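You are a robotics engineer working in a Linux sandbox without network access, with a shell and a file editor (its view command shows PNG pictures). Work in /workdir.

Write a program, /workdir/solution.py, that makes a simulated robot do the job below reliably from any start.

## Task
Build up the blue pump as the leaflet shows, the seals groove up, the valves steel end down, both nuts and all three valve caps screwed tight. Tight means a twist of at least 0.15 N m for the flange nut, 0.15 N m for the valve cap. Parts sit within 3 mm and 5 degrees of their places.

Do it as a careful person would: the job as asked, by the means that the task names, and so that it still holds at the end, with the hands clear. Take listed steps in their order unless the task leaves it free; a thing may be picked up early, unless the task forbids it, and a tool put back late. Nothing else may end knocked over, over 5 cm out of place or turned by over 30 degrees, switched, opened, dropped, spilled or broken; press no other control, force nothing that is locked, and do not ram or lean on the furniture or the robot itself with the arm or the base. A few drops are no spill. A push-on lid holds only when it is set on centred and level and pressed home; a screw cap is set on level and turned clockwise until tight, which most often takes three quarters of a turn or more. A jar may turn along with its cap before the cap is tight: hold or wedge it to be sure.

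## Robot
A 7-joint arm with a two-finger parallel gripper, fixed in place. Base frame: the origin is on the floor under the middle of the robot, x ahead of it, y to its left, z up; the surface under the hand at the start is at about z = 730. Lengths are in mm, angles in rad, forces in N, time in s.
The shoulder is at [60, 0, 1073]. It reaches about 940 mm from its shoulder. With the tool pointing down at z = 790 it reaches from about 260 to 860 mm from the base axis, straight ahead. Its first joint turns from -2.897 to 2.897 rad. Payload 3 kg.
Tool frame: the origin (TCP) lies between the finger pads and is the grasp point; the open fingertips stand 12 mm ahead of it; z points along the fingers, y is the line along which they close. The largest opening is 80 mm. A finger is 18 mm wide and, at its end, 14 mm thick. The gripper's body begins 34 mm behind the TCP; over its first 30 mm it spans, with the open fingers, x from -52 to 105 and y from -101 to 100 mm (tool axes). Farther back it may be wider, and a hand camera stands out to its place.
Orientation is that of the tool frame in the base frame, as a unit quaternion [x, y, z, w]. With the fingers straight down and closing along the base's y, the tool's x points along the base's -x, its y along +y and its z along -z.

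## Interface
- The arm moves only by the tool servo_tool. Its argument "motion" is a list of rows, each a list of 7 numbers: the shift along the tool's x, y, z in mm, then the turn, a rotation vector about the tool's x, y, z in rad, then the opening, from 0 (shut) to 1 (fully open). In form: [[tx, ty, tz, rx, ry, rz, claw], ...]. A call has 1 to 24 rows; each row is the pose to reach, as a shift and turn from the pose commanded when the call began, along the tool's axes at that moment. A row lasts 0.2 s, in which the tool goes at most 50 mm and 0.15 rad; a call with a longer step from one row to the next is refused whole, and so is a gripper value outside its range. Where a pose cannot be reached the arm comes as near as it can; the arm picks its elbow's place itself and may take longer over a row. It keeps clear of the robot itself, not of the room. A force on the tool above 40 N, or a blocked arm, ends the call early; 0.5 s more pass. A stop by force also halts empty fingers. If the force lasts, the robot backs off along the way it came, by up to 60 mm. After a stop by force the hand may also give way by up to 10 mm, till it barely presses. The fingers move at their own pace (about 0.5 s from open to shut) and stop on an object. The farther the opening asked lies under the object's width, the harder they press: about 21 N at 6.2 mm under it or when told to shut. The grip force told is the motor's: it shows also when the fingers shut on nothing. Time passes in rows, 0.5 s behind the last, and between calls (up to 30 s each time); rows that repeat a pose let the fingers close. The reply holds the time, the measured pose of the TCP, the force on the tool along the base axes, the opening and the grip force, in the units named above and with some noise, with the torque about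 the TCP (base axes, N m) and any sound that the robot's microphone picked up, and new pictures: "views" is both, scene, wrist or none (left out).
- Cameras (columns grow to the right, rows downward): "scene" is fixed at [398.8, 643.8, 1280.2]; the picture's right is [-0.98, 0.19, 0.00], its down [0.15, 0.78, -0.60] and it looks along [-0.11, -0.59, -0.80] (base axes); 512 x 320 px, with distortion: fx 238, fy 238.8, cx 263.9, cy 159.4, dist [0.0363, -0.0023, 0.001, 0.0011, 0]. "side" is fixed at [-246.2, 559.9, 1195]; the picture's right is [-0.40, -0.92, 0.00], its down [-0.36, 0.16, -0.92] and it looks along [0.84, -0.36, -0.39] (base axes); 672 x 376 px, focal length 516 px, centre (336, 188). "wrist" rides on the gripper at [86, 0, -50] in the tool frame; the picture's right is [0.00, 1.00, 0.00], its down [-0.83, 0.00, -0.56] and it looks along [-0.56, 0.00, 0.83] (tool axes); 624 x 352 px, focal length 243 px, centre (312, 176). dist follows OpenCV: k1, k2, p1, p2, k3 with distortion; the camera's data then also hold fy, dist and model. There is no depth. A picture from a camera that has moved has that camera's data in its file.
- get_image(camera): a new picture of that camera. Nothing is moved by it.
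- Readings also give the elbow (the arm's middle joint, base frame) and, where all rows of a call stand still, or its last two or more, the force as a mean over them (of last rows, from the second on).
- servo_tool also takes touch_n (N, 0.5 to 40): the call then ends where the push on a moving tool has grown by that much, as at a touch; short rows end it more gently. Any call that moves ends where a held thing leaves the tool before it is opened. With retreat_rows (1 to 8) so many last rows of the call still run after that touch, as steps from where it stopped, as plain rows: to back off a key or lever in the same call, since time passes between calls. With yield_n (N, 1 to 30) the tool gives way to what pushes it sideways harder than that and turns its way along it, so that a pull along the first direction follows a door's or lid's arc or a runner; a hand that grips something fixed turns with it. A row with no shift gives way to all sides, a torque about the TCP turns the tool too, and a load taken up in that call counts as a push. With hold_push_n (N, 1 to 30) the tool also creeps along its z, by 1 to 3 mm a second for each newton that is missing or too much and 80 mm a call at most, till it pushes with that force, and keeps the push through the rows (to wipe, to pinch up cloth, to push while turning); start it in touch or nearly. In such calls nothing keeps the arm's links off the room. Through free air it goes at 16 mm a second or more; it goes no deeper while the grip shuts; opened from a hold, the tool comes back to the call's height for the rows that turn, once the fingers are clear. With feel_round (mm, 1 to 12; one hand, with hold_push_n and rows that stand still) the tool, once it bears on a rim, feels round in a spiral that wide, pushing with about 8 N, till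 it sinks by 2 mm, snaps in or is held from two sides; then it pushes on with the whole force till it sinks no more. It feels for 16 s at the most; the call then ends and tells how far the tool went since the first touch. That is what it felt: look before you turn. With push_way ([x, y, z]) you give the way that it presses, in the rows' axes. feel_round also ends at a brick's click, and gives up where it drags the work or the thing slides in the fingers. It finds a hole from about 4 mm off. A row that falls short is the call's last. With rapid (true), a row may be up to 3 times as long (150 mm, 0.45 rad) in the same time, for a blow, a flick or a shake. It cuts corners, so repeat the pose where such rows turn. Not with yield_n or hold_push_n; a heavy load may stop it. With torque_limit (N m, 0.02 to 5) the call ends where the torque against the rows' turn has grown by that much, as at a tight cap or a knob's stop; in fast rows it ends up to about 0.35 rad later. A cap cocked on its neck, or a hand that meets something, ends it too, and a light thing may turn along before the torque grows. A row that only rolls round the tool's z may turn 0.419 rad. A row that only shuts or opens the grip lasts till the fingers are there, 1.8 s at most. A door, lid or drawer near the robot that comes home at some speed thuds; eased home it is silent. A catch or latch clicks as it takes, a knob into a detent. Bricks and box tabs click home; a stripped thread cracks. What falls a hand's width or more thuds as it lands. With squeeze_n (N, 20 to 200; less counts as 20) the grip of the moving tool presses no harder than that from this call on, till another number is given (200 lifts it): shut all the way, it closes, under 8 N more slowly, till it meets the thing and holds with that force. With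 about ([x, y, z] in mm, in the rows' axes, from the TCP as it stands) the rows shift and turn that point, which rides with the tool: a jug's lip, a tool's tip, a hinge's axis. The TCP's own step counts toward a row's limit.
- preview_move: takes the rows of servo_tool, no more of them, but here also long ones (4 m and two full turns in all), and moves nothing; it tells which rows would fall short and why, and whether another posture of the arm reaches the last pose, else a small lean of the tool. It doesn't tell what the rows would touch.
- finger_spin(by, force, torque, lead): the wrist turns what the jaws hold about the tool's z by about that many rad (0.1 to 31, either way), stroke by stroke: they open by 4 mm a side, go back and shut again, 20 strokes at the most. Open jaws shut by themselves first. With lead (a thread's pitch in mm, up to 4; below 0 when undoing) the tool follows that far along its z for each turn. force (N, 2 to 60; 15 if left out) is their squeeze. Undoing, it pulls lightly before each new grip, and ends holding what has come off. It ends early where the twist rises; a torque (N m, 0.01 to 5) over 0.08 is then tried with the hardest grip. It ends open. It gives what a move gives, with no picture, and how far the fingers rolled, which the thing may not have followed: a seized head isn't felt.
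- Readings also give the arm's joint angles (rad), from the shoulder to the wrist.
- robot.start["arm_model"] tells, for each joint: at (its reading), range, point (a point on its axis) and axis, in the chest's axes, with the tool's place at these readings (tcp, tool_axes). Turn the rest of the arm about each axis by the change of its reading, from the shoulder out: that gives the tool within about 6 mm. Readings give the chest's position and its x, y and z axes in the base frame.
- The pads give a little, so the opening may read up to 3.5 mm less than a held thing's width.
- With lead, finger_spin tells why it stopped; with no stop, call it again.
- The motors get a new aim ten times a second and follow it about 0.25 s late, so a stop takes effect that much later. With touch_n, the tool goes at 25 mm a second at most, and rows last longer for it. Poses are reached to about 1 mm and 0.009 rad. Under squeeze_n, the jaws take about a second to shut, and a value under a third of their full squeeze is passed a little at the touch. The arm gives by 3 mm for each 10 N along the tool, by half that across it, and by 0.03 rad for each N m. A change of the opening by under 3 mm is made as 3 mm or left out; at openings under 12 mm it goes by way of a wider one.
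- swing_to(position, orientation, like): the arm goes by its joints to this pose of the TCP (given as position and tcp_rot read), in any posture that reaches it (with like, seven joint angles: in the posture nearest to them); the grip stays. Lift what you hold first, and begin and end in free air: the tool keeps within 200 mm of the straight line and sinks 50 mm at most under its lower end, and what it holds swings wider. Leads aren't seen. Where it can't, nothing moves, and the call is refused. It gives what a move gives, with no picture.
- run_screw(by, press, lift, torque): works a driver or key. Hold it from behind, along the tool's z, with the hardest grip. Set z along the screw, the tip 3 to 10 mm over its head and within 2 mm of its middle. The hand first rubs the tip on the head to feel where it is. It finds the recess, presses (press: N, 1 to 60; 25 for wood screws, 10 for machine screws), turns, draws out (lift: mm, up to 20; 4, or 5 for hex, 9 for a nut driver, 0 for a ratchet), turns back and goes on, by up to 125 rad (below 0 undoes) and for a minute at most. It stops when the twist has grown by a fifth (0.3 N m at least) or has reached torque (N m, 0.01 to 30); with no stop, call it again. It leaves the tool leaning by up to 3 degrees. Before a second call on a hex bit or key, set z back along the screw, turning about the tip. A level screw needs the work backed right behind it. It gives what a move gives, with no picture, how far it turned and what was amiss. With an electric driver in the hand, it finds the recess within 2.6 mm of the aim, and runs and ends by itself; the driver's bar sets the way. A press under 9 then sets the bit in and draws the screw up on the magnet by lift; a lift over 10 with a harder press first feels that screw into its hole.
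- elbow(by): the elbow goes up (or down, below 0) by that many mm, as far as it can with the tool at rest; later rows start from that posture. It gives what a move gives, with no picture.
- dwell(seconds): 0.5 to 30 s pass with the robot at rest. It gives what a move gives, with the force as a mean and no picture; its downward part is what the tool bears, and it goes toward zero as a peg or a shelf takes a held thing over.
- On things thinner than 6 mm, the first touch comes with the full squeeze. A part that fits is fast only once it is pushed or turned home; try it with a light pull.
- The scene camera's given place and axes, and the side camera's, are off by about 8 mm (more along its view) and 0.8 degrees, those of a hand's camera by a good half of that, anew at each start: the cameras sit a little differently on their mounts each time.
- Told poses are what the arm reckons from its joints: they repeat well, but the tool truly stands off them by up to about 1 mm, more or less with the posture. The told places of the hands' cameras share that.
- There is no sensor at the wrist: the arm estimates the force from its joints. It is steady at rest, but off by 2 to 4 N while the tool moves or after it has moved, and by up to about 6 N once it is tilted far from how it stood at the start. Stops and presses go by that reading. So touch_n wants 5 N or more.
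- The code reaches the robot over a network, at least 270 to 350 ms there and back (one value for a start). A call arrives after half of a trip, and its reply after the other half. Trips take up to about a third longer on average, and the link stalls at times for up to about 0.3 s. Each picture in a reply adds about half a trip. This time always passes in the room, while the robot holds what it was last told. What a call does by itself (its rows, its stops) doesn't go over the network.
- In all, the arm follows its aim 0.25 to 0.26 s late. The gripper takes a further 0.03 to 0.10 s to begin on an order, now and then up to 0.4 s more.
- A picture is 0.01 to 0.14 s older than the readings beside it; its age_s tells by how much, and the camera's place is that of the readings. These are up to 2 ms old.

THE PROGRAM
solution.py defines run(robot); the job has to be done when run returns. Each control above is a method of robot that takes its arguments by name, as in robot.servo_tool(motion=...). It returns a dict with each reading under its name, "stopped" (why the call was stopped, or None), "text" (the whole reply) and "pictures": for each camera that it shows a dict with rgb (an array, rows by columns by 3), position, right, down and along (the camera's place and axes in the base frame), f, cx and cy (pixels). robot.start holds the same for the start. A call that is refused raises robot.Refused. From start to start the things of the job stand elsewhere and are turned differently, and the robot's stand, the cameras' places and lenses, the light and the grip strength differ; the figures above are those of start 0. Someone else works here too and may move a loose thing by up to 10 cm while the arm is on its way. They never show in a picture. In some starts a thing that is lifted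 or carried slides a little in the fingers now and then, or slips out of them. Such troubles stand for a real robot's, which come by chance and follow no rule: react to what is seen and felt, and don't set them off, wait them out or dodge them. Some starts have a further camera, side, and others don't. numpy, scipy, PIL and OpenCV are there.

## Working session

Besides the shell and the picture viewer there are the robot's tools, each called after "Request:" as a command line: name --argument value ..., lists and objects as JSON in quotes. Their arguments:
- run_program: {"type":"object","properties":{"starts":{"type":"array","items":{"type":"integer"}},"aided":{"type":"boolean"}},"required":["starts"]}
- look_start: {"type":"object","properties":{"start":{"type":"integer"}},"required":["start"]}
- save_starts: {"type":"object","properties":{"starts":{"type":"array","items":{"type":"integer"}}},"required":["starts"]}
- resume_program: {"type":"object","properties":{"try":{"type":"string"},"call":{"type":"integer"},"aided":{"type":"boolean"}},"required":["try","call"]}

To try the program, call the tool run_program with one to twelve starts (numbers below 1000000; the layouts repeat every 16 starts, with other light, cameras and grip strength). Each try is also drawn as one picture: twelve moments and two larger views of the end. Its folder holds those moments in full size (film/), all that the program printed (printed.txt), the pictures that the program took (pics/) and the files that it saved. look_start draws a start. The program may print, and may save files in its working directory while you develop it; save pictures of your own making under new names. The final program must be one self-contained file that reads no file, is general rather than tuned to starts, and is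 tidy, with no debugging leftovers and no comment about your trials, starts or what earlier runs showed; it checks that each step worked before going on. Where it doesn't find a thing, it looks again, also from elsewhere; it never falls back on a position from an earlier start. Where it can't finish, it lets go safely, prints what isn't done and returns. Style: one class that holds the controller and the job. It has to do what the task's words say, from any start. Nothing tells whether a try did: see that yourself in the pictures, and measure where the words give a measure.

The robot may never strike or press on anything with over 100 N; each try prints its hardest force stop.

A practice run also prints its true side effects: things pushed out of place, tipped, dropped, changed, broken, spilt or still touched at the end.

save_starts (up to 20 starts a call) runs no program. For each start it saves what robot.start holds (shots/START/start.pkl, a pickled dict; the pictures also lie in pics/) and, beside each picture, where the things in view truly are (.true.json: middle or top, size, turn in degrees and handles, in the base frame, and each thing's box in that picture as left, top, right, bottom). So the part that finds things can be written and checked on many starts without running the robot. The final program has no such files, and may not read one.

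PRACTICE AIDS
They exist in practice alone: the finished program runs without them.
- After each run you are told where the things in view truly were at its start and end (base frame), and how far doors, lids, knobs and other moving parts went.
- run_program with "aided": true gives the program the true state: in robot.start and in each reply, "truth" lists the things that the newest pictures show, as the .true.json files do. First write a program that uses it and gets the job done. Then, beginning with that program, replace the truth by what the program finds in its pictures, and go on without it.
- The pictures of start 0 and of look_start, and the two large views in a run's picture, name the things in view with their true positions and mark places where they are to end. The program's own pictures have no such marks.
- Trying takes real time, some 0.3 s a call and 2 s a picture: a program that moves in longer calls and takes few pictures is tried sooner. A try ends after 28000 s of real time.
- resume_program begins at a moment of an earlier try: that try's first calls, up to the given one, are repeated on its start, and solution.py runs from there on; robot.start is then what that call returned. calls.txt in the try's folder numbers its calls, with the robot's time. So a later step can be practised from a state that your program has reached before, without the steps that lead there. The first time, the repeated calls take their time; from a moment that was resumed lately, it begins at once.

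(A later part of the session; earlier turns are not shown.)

View /workdir/v/end68_0.png

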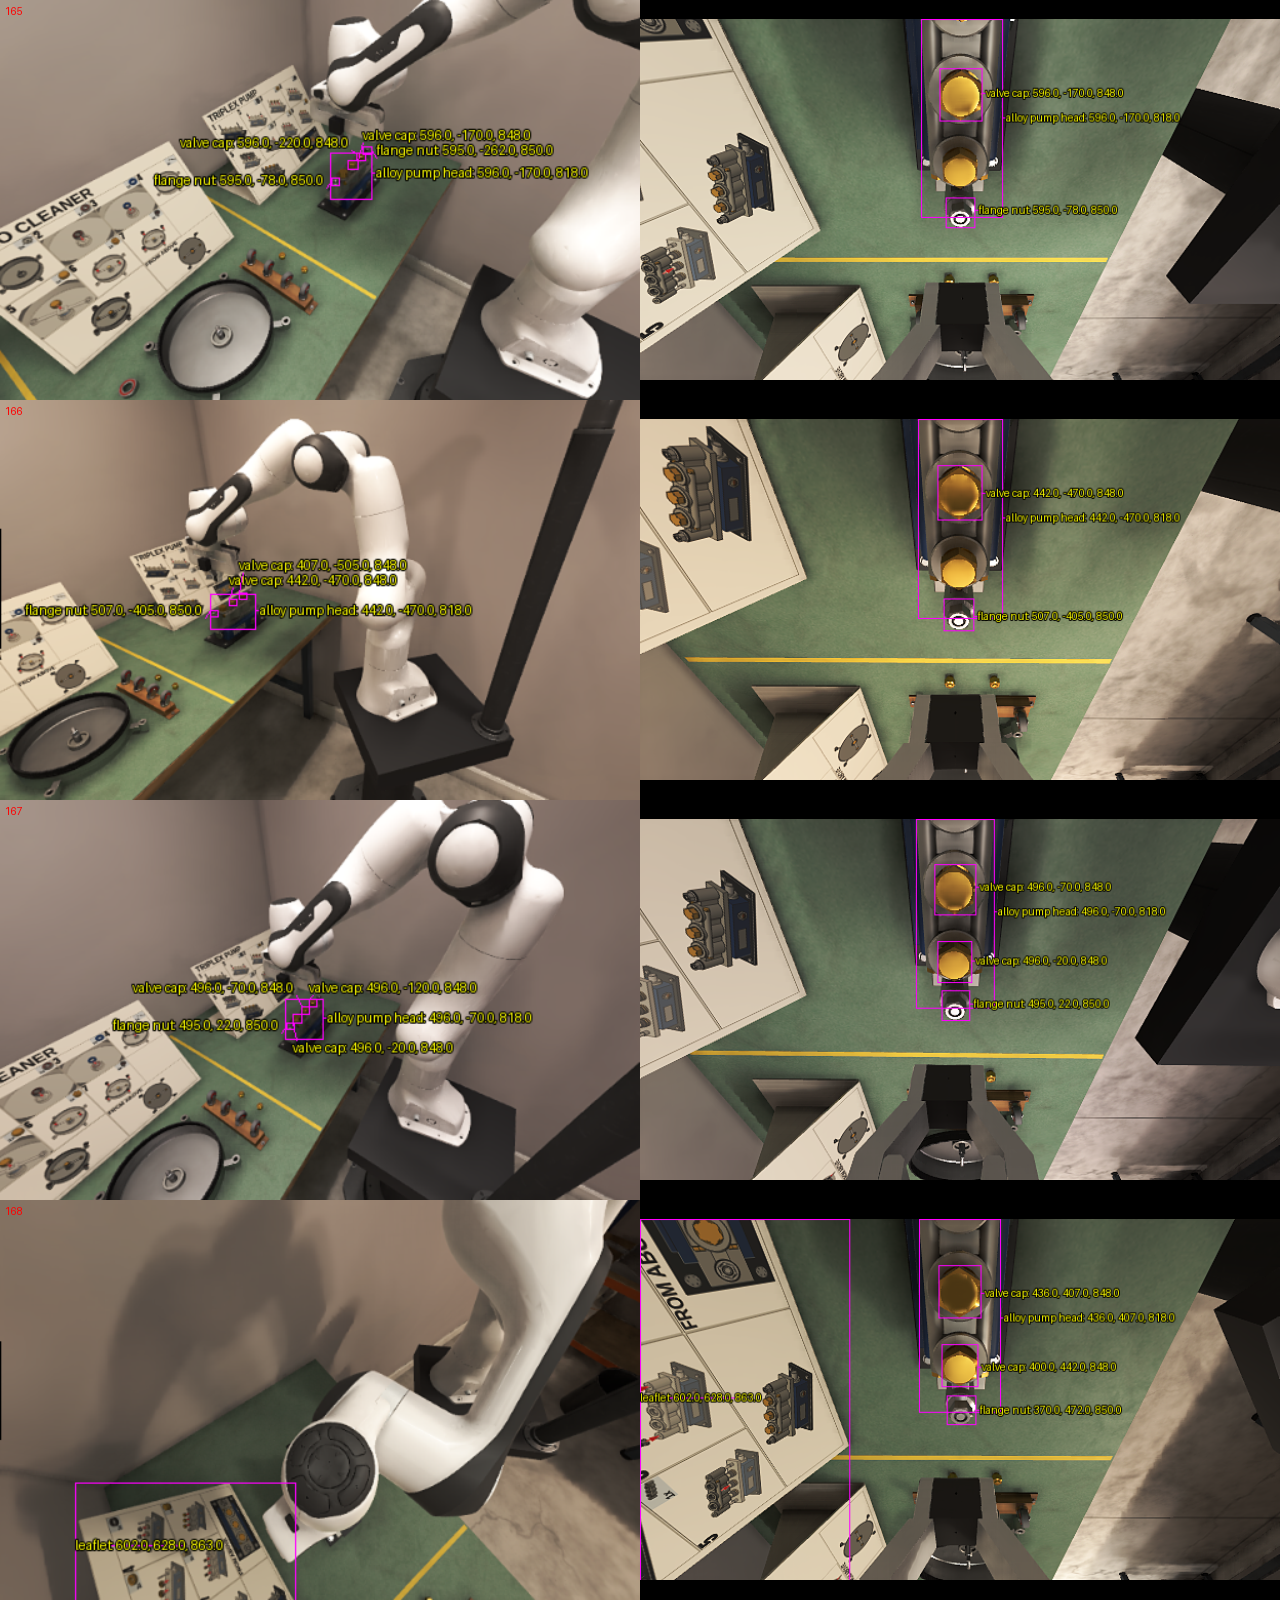

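View /workdir/v/end68_1.png

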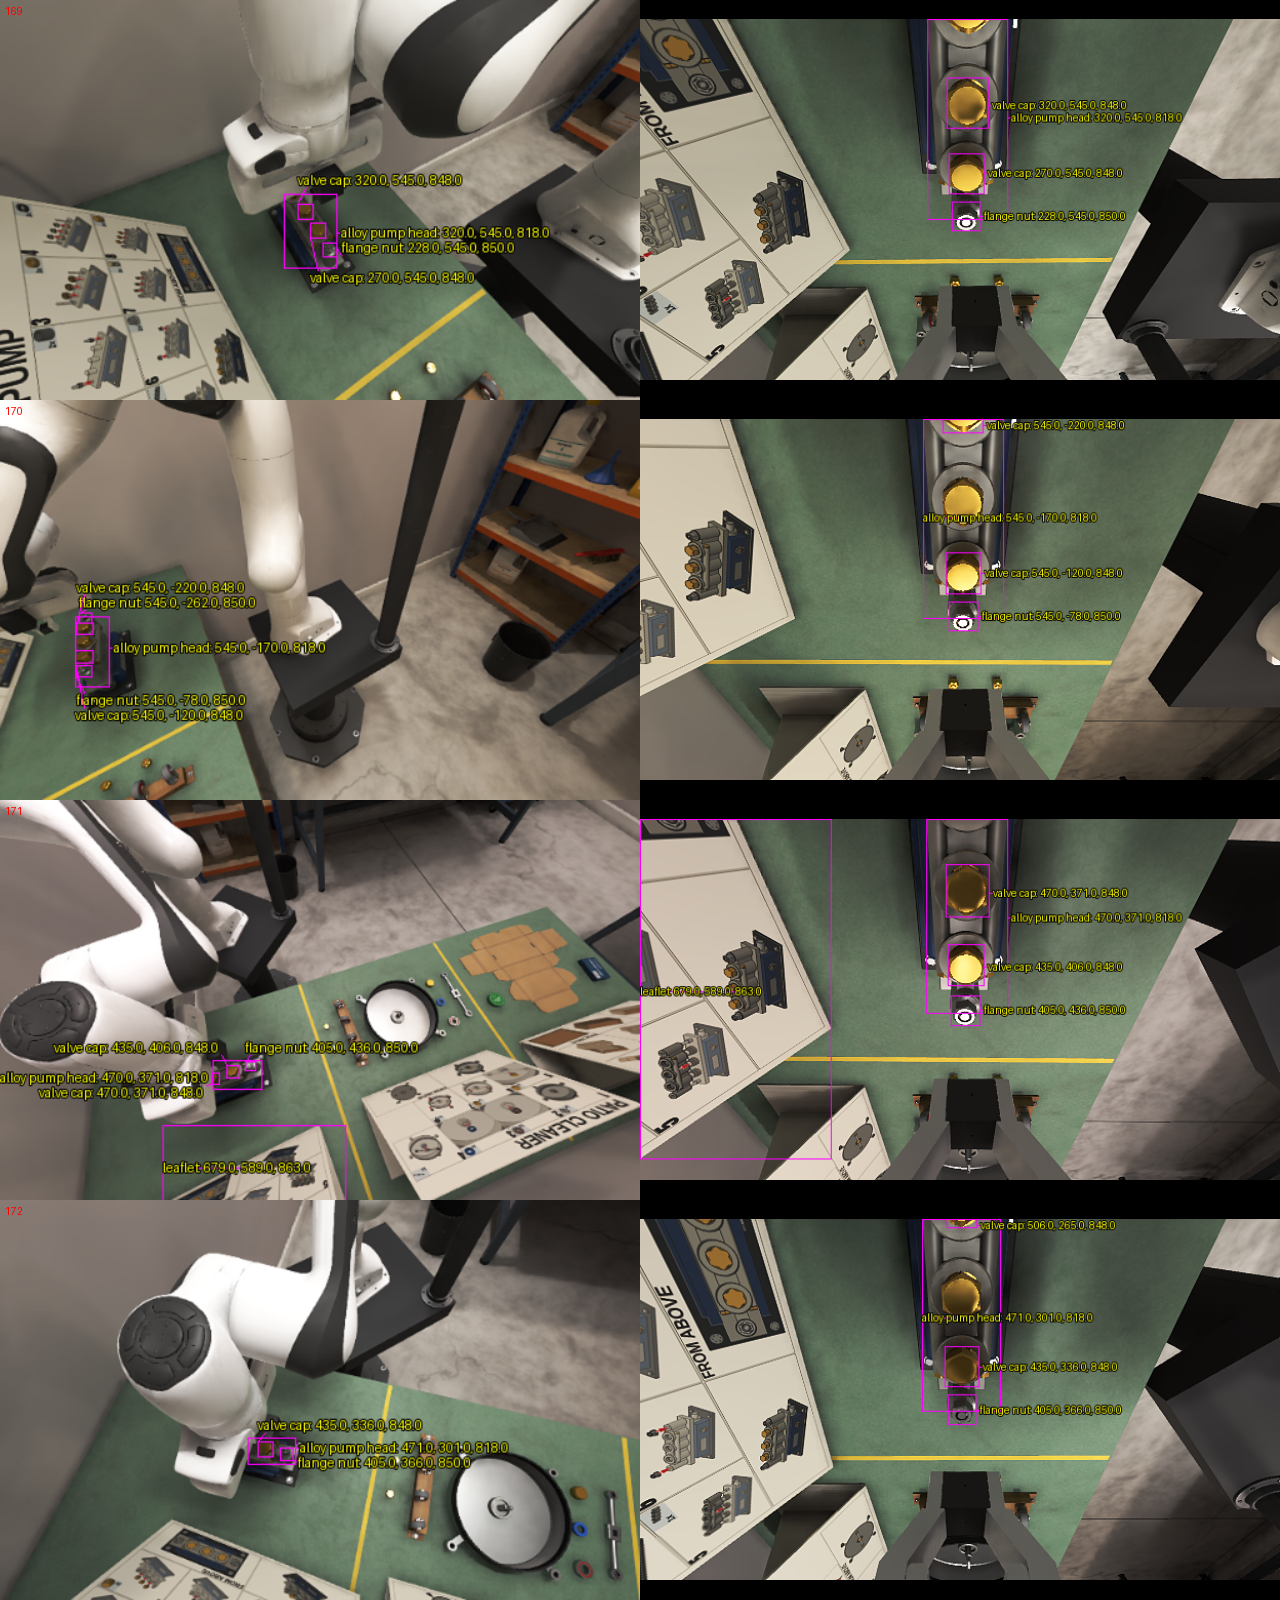

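View /workdir/v/end68_2.png

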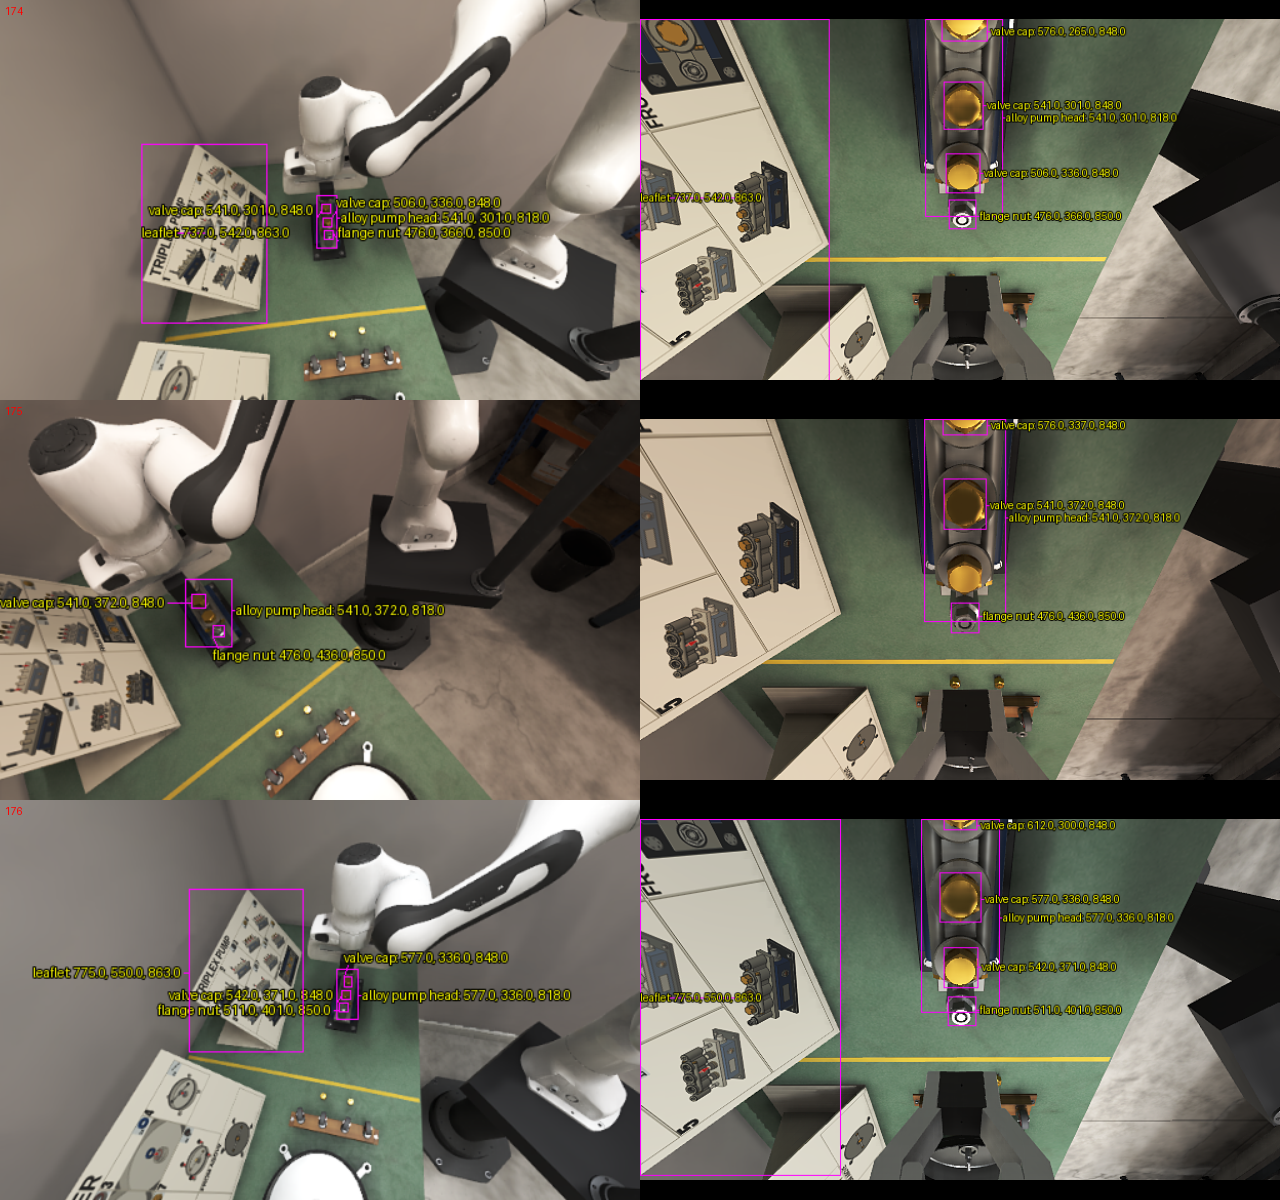

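View /workdir/runs/068_start173/film.png

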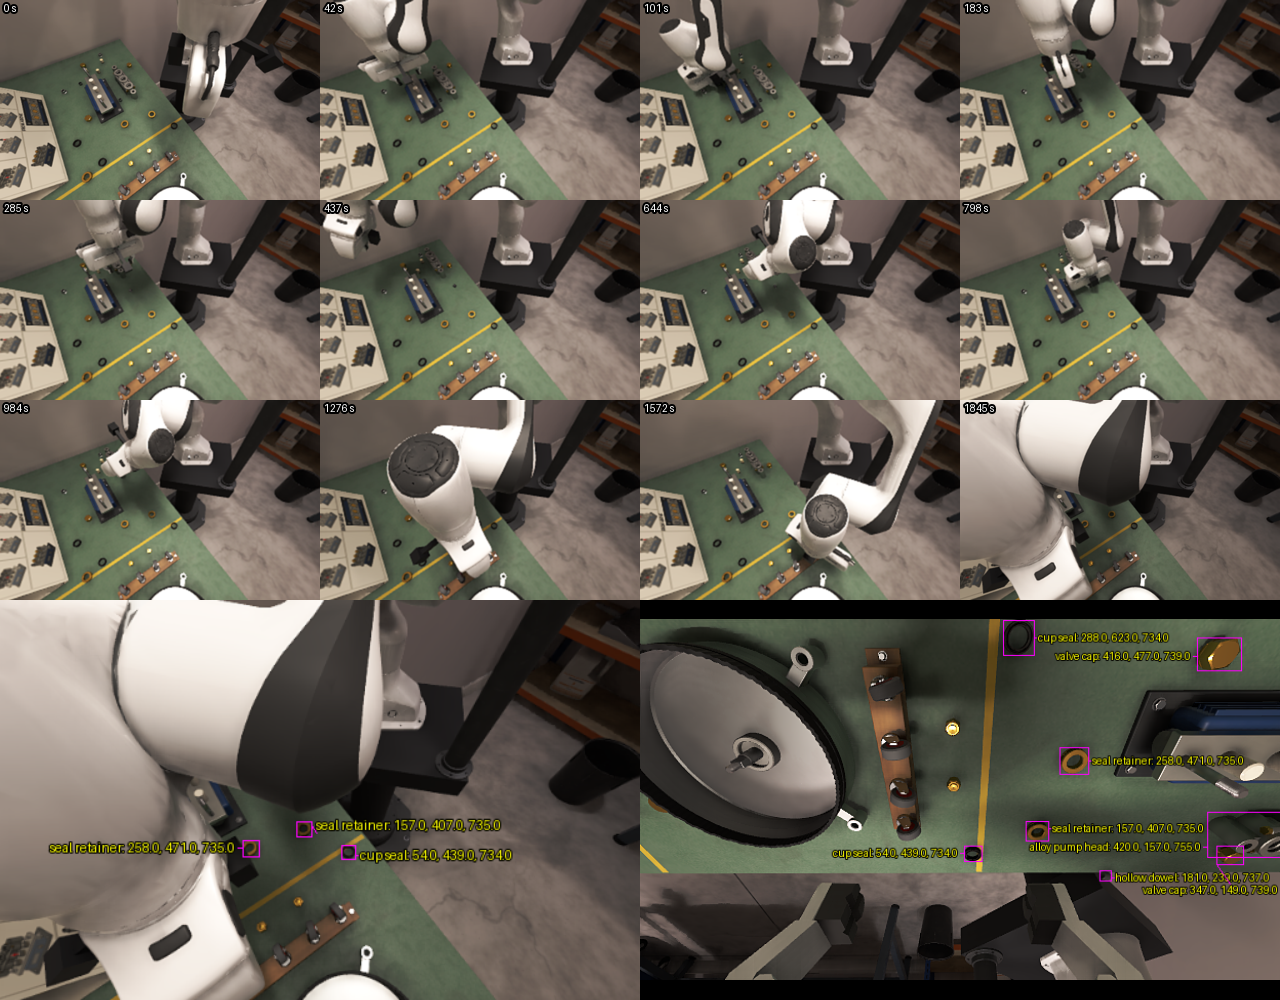

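```bash
cd /workdir; python3 -m py_compile solution.py && echo compiles; cmp solution.py runs/068_start176/solution.py && echo unchanged; grep -nE "^(import|from|class) |^def run" solution.py; echo leftovers:; grep -nEi "DBG|\bopen\(|pickle|truth|trial|earlier run|start [0-9]|time\.sleep" solution.py; grep -n "print(" solution.py
```

```text
compiles
unchanged
2:import contextlib
3:import math
4:from types import SimpleNamespace
6:import cv2
7:import numpy as np
8:from scipy.spatial.transform import Rotation
376:class PumpBuilder:
1724:def run(robot):
leftovers:
1720:            print(f'Stopped, since {trouble}. Not fitted: {", ".join(left)}.')
```

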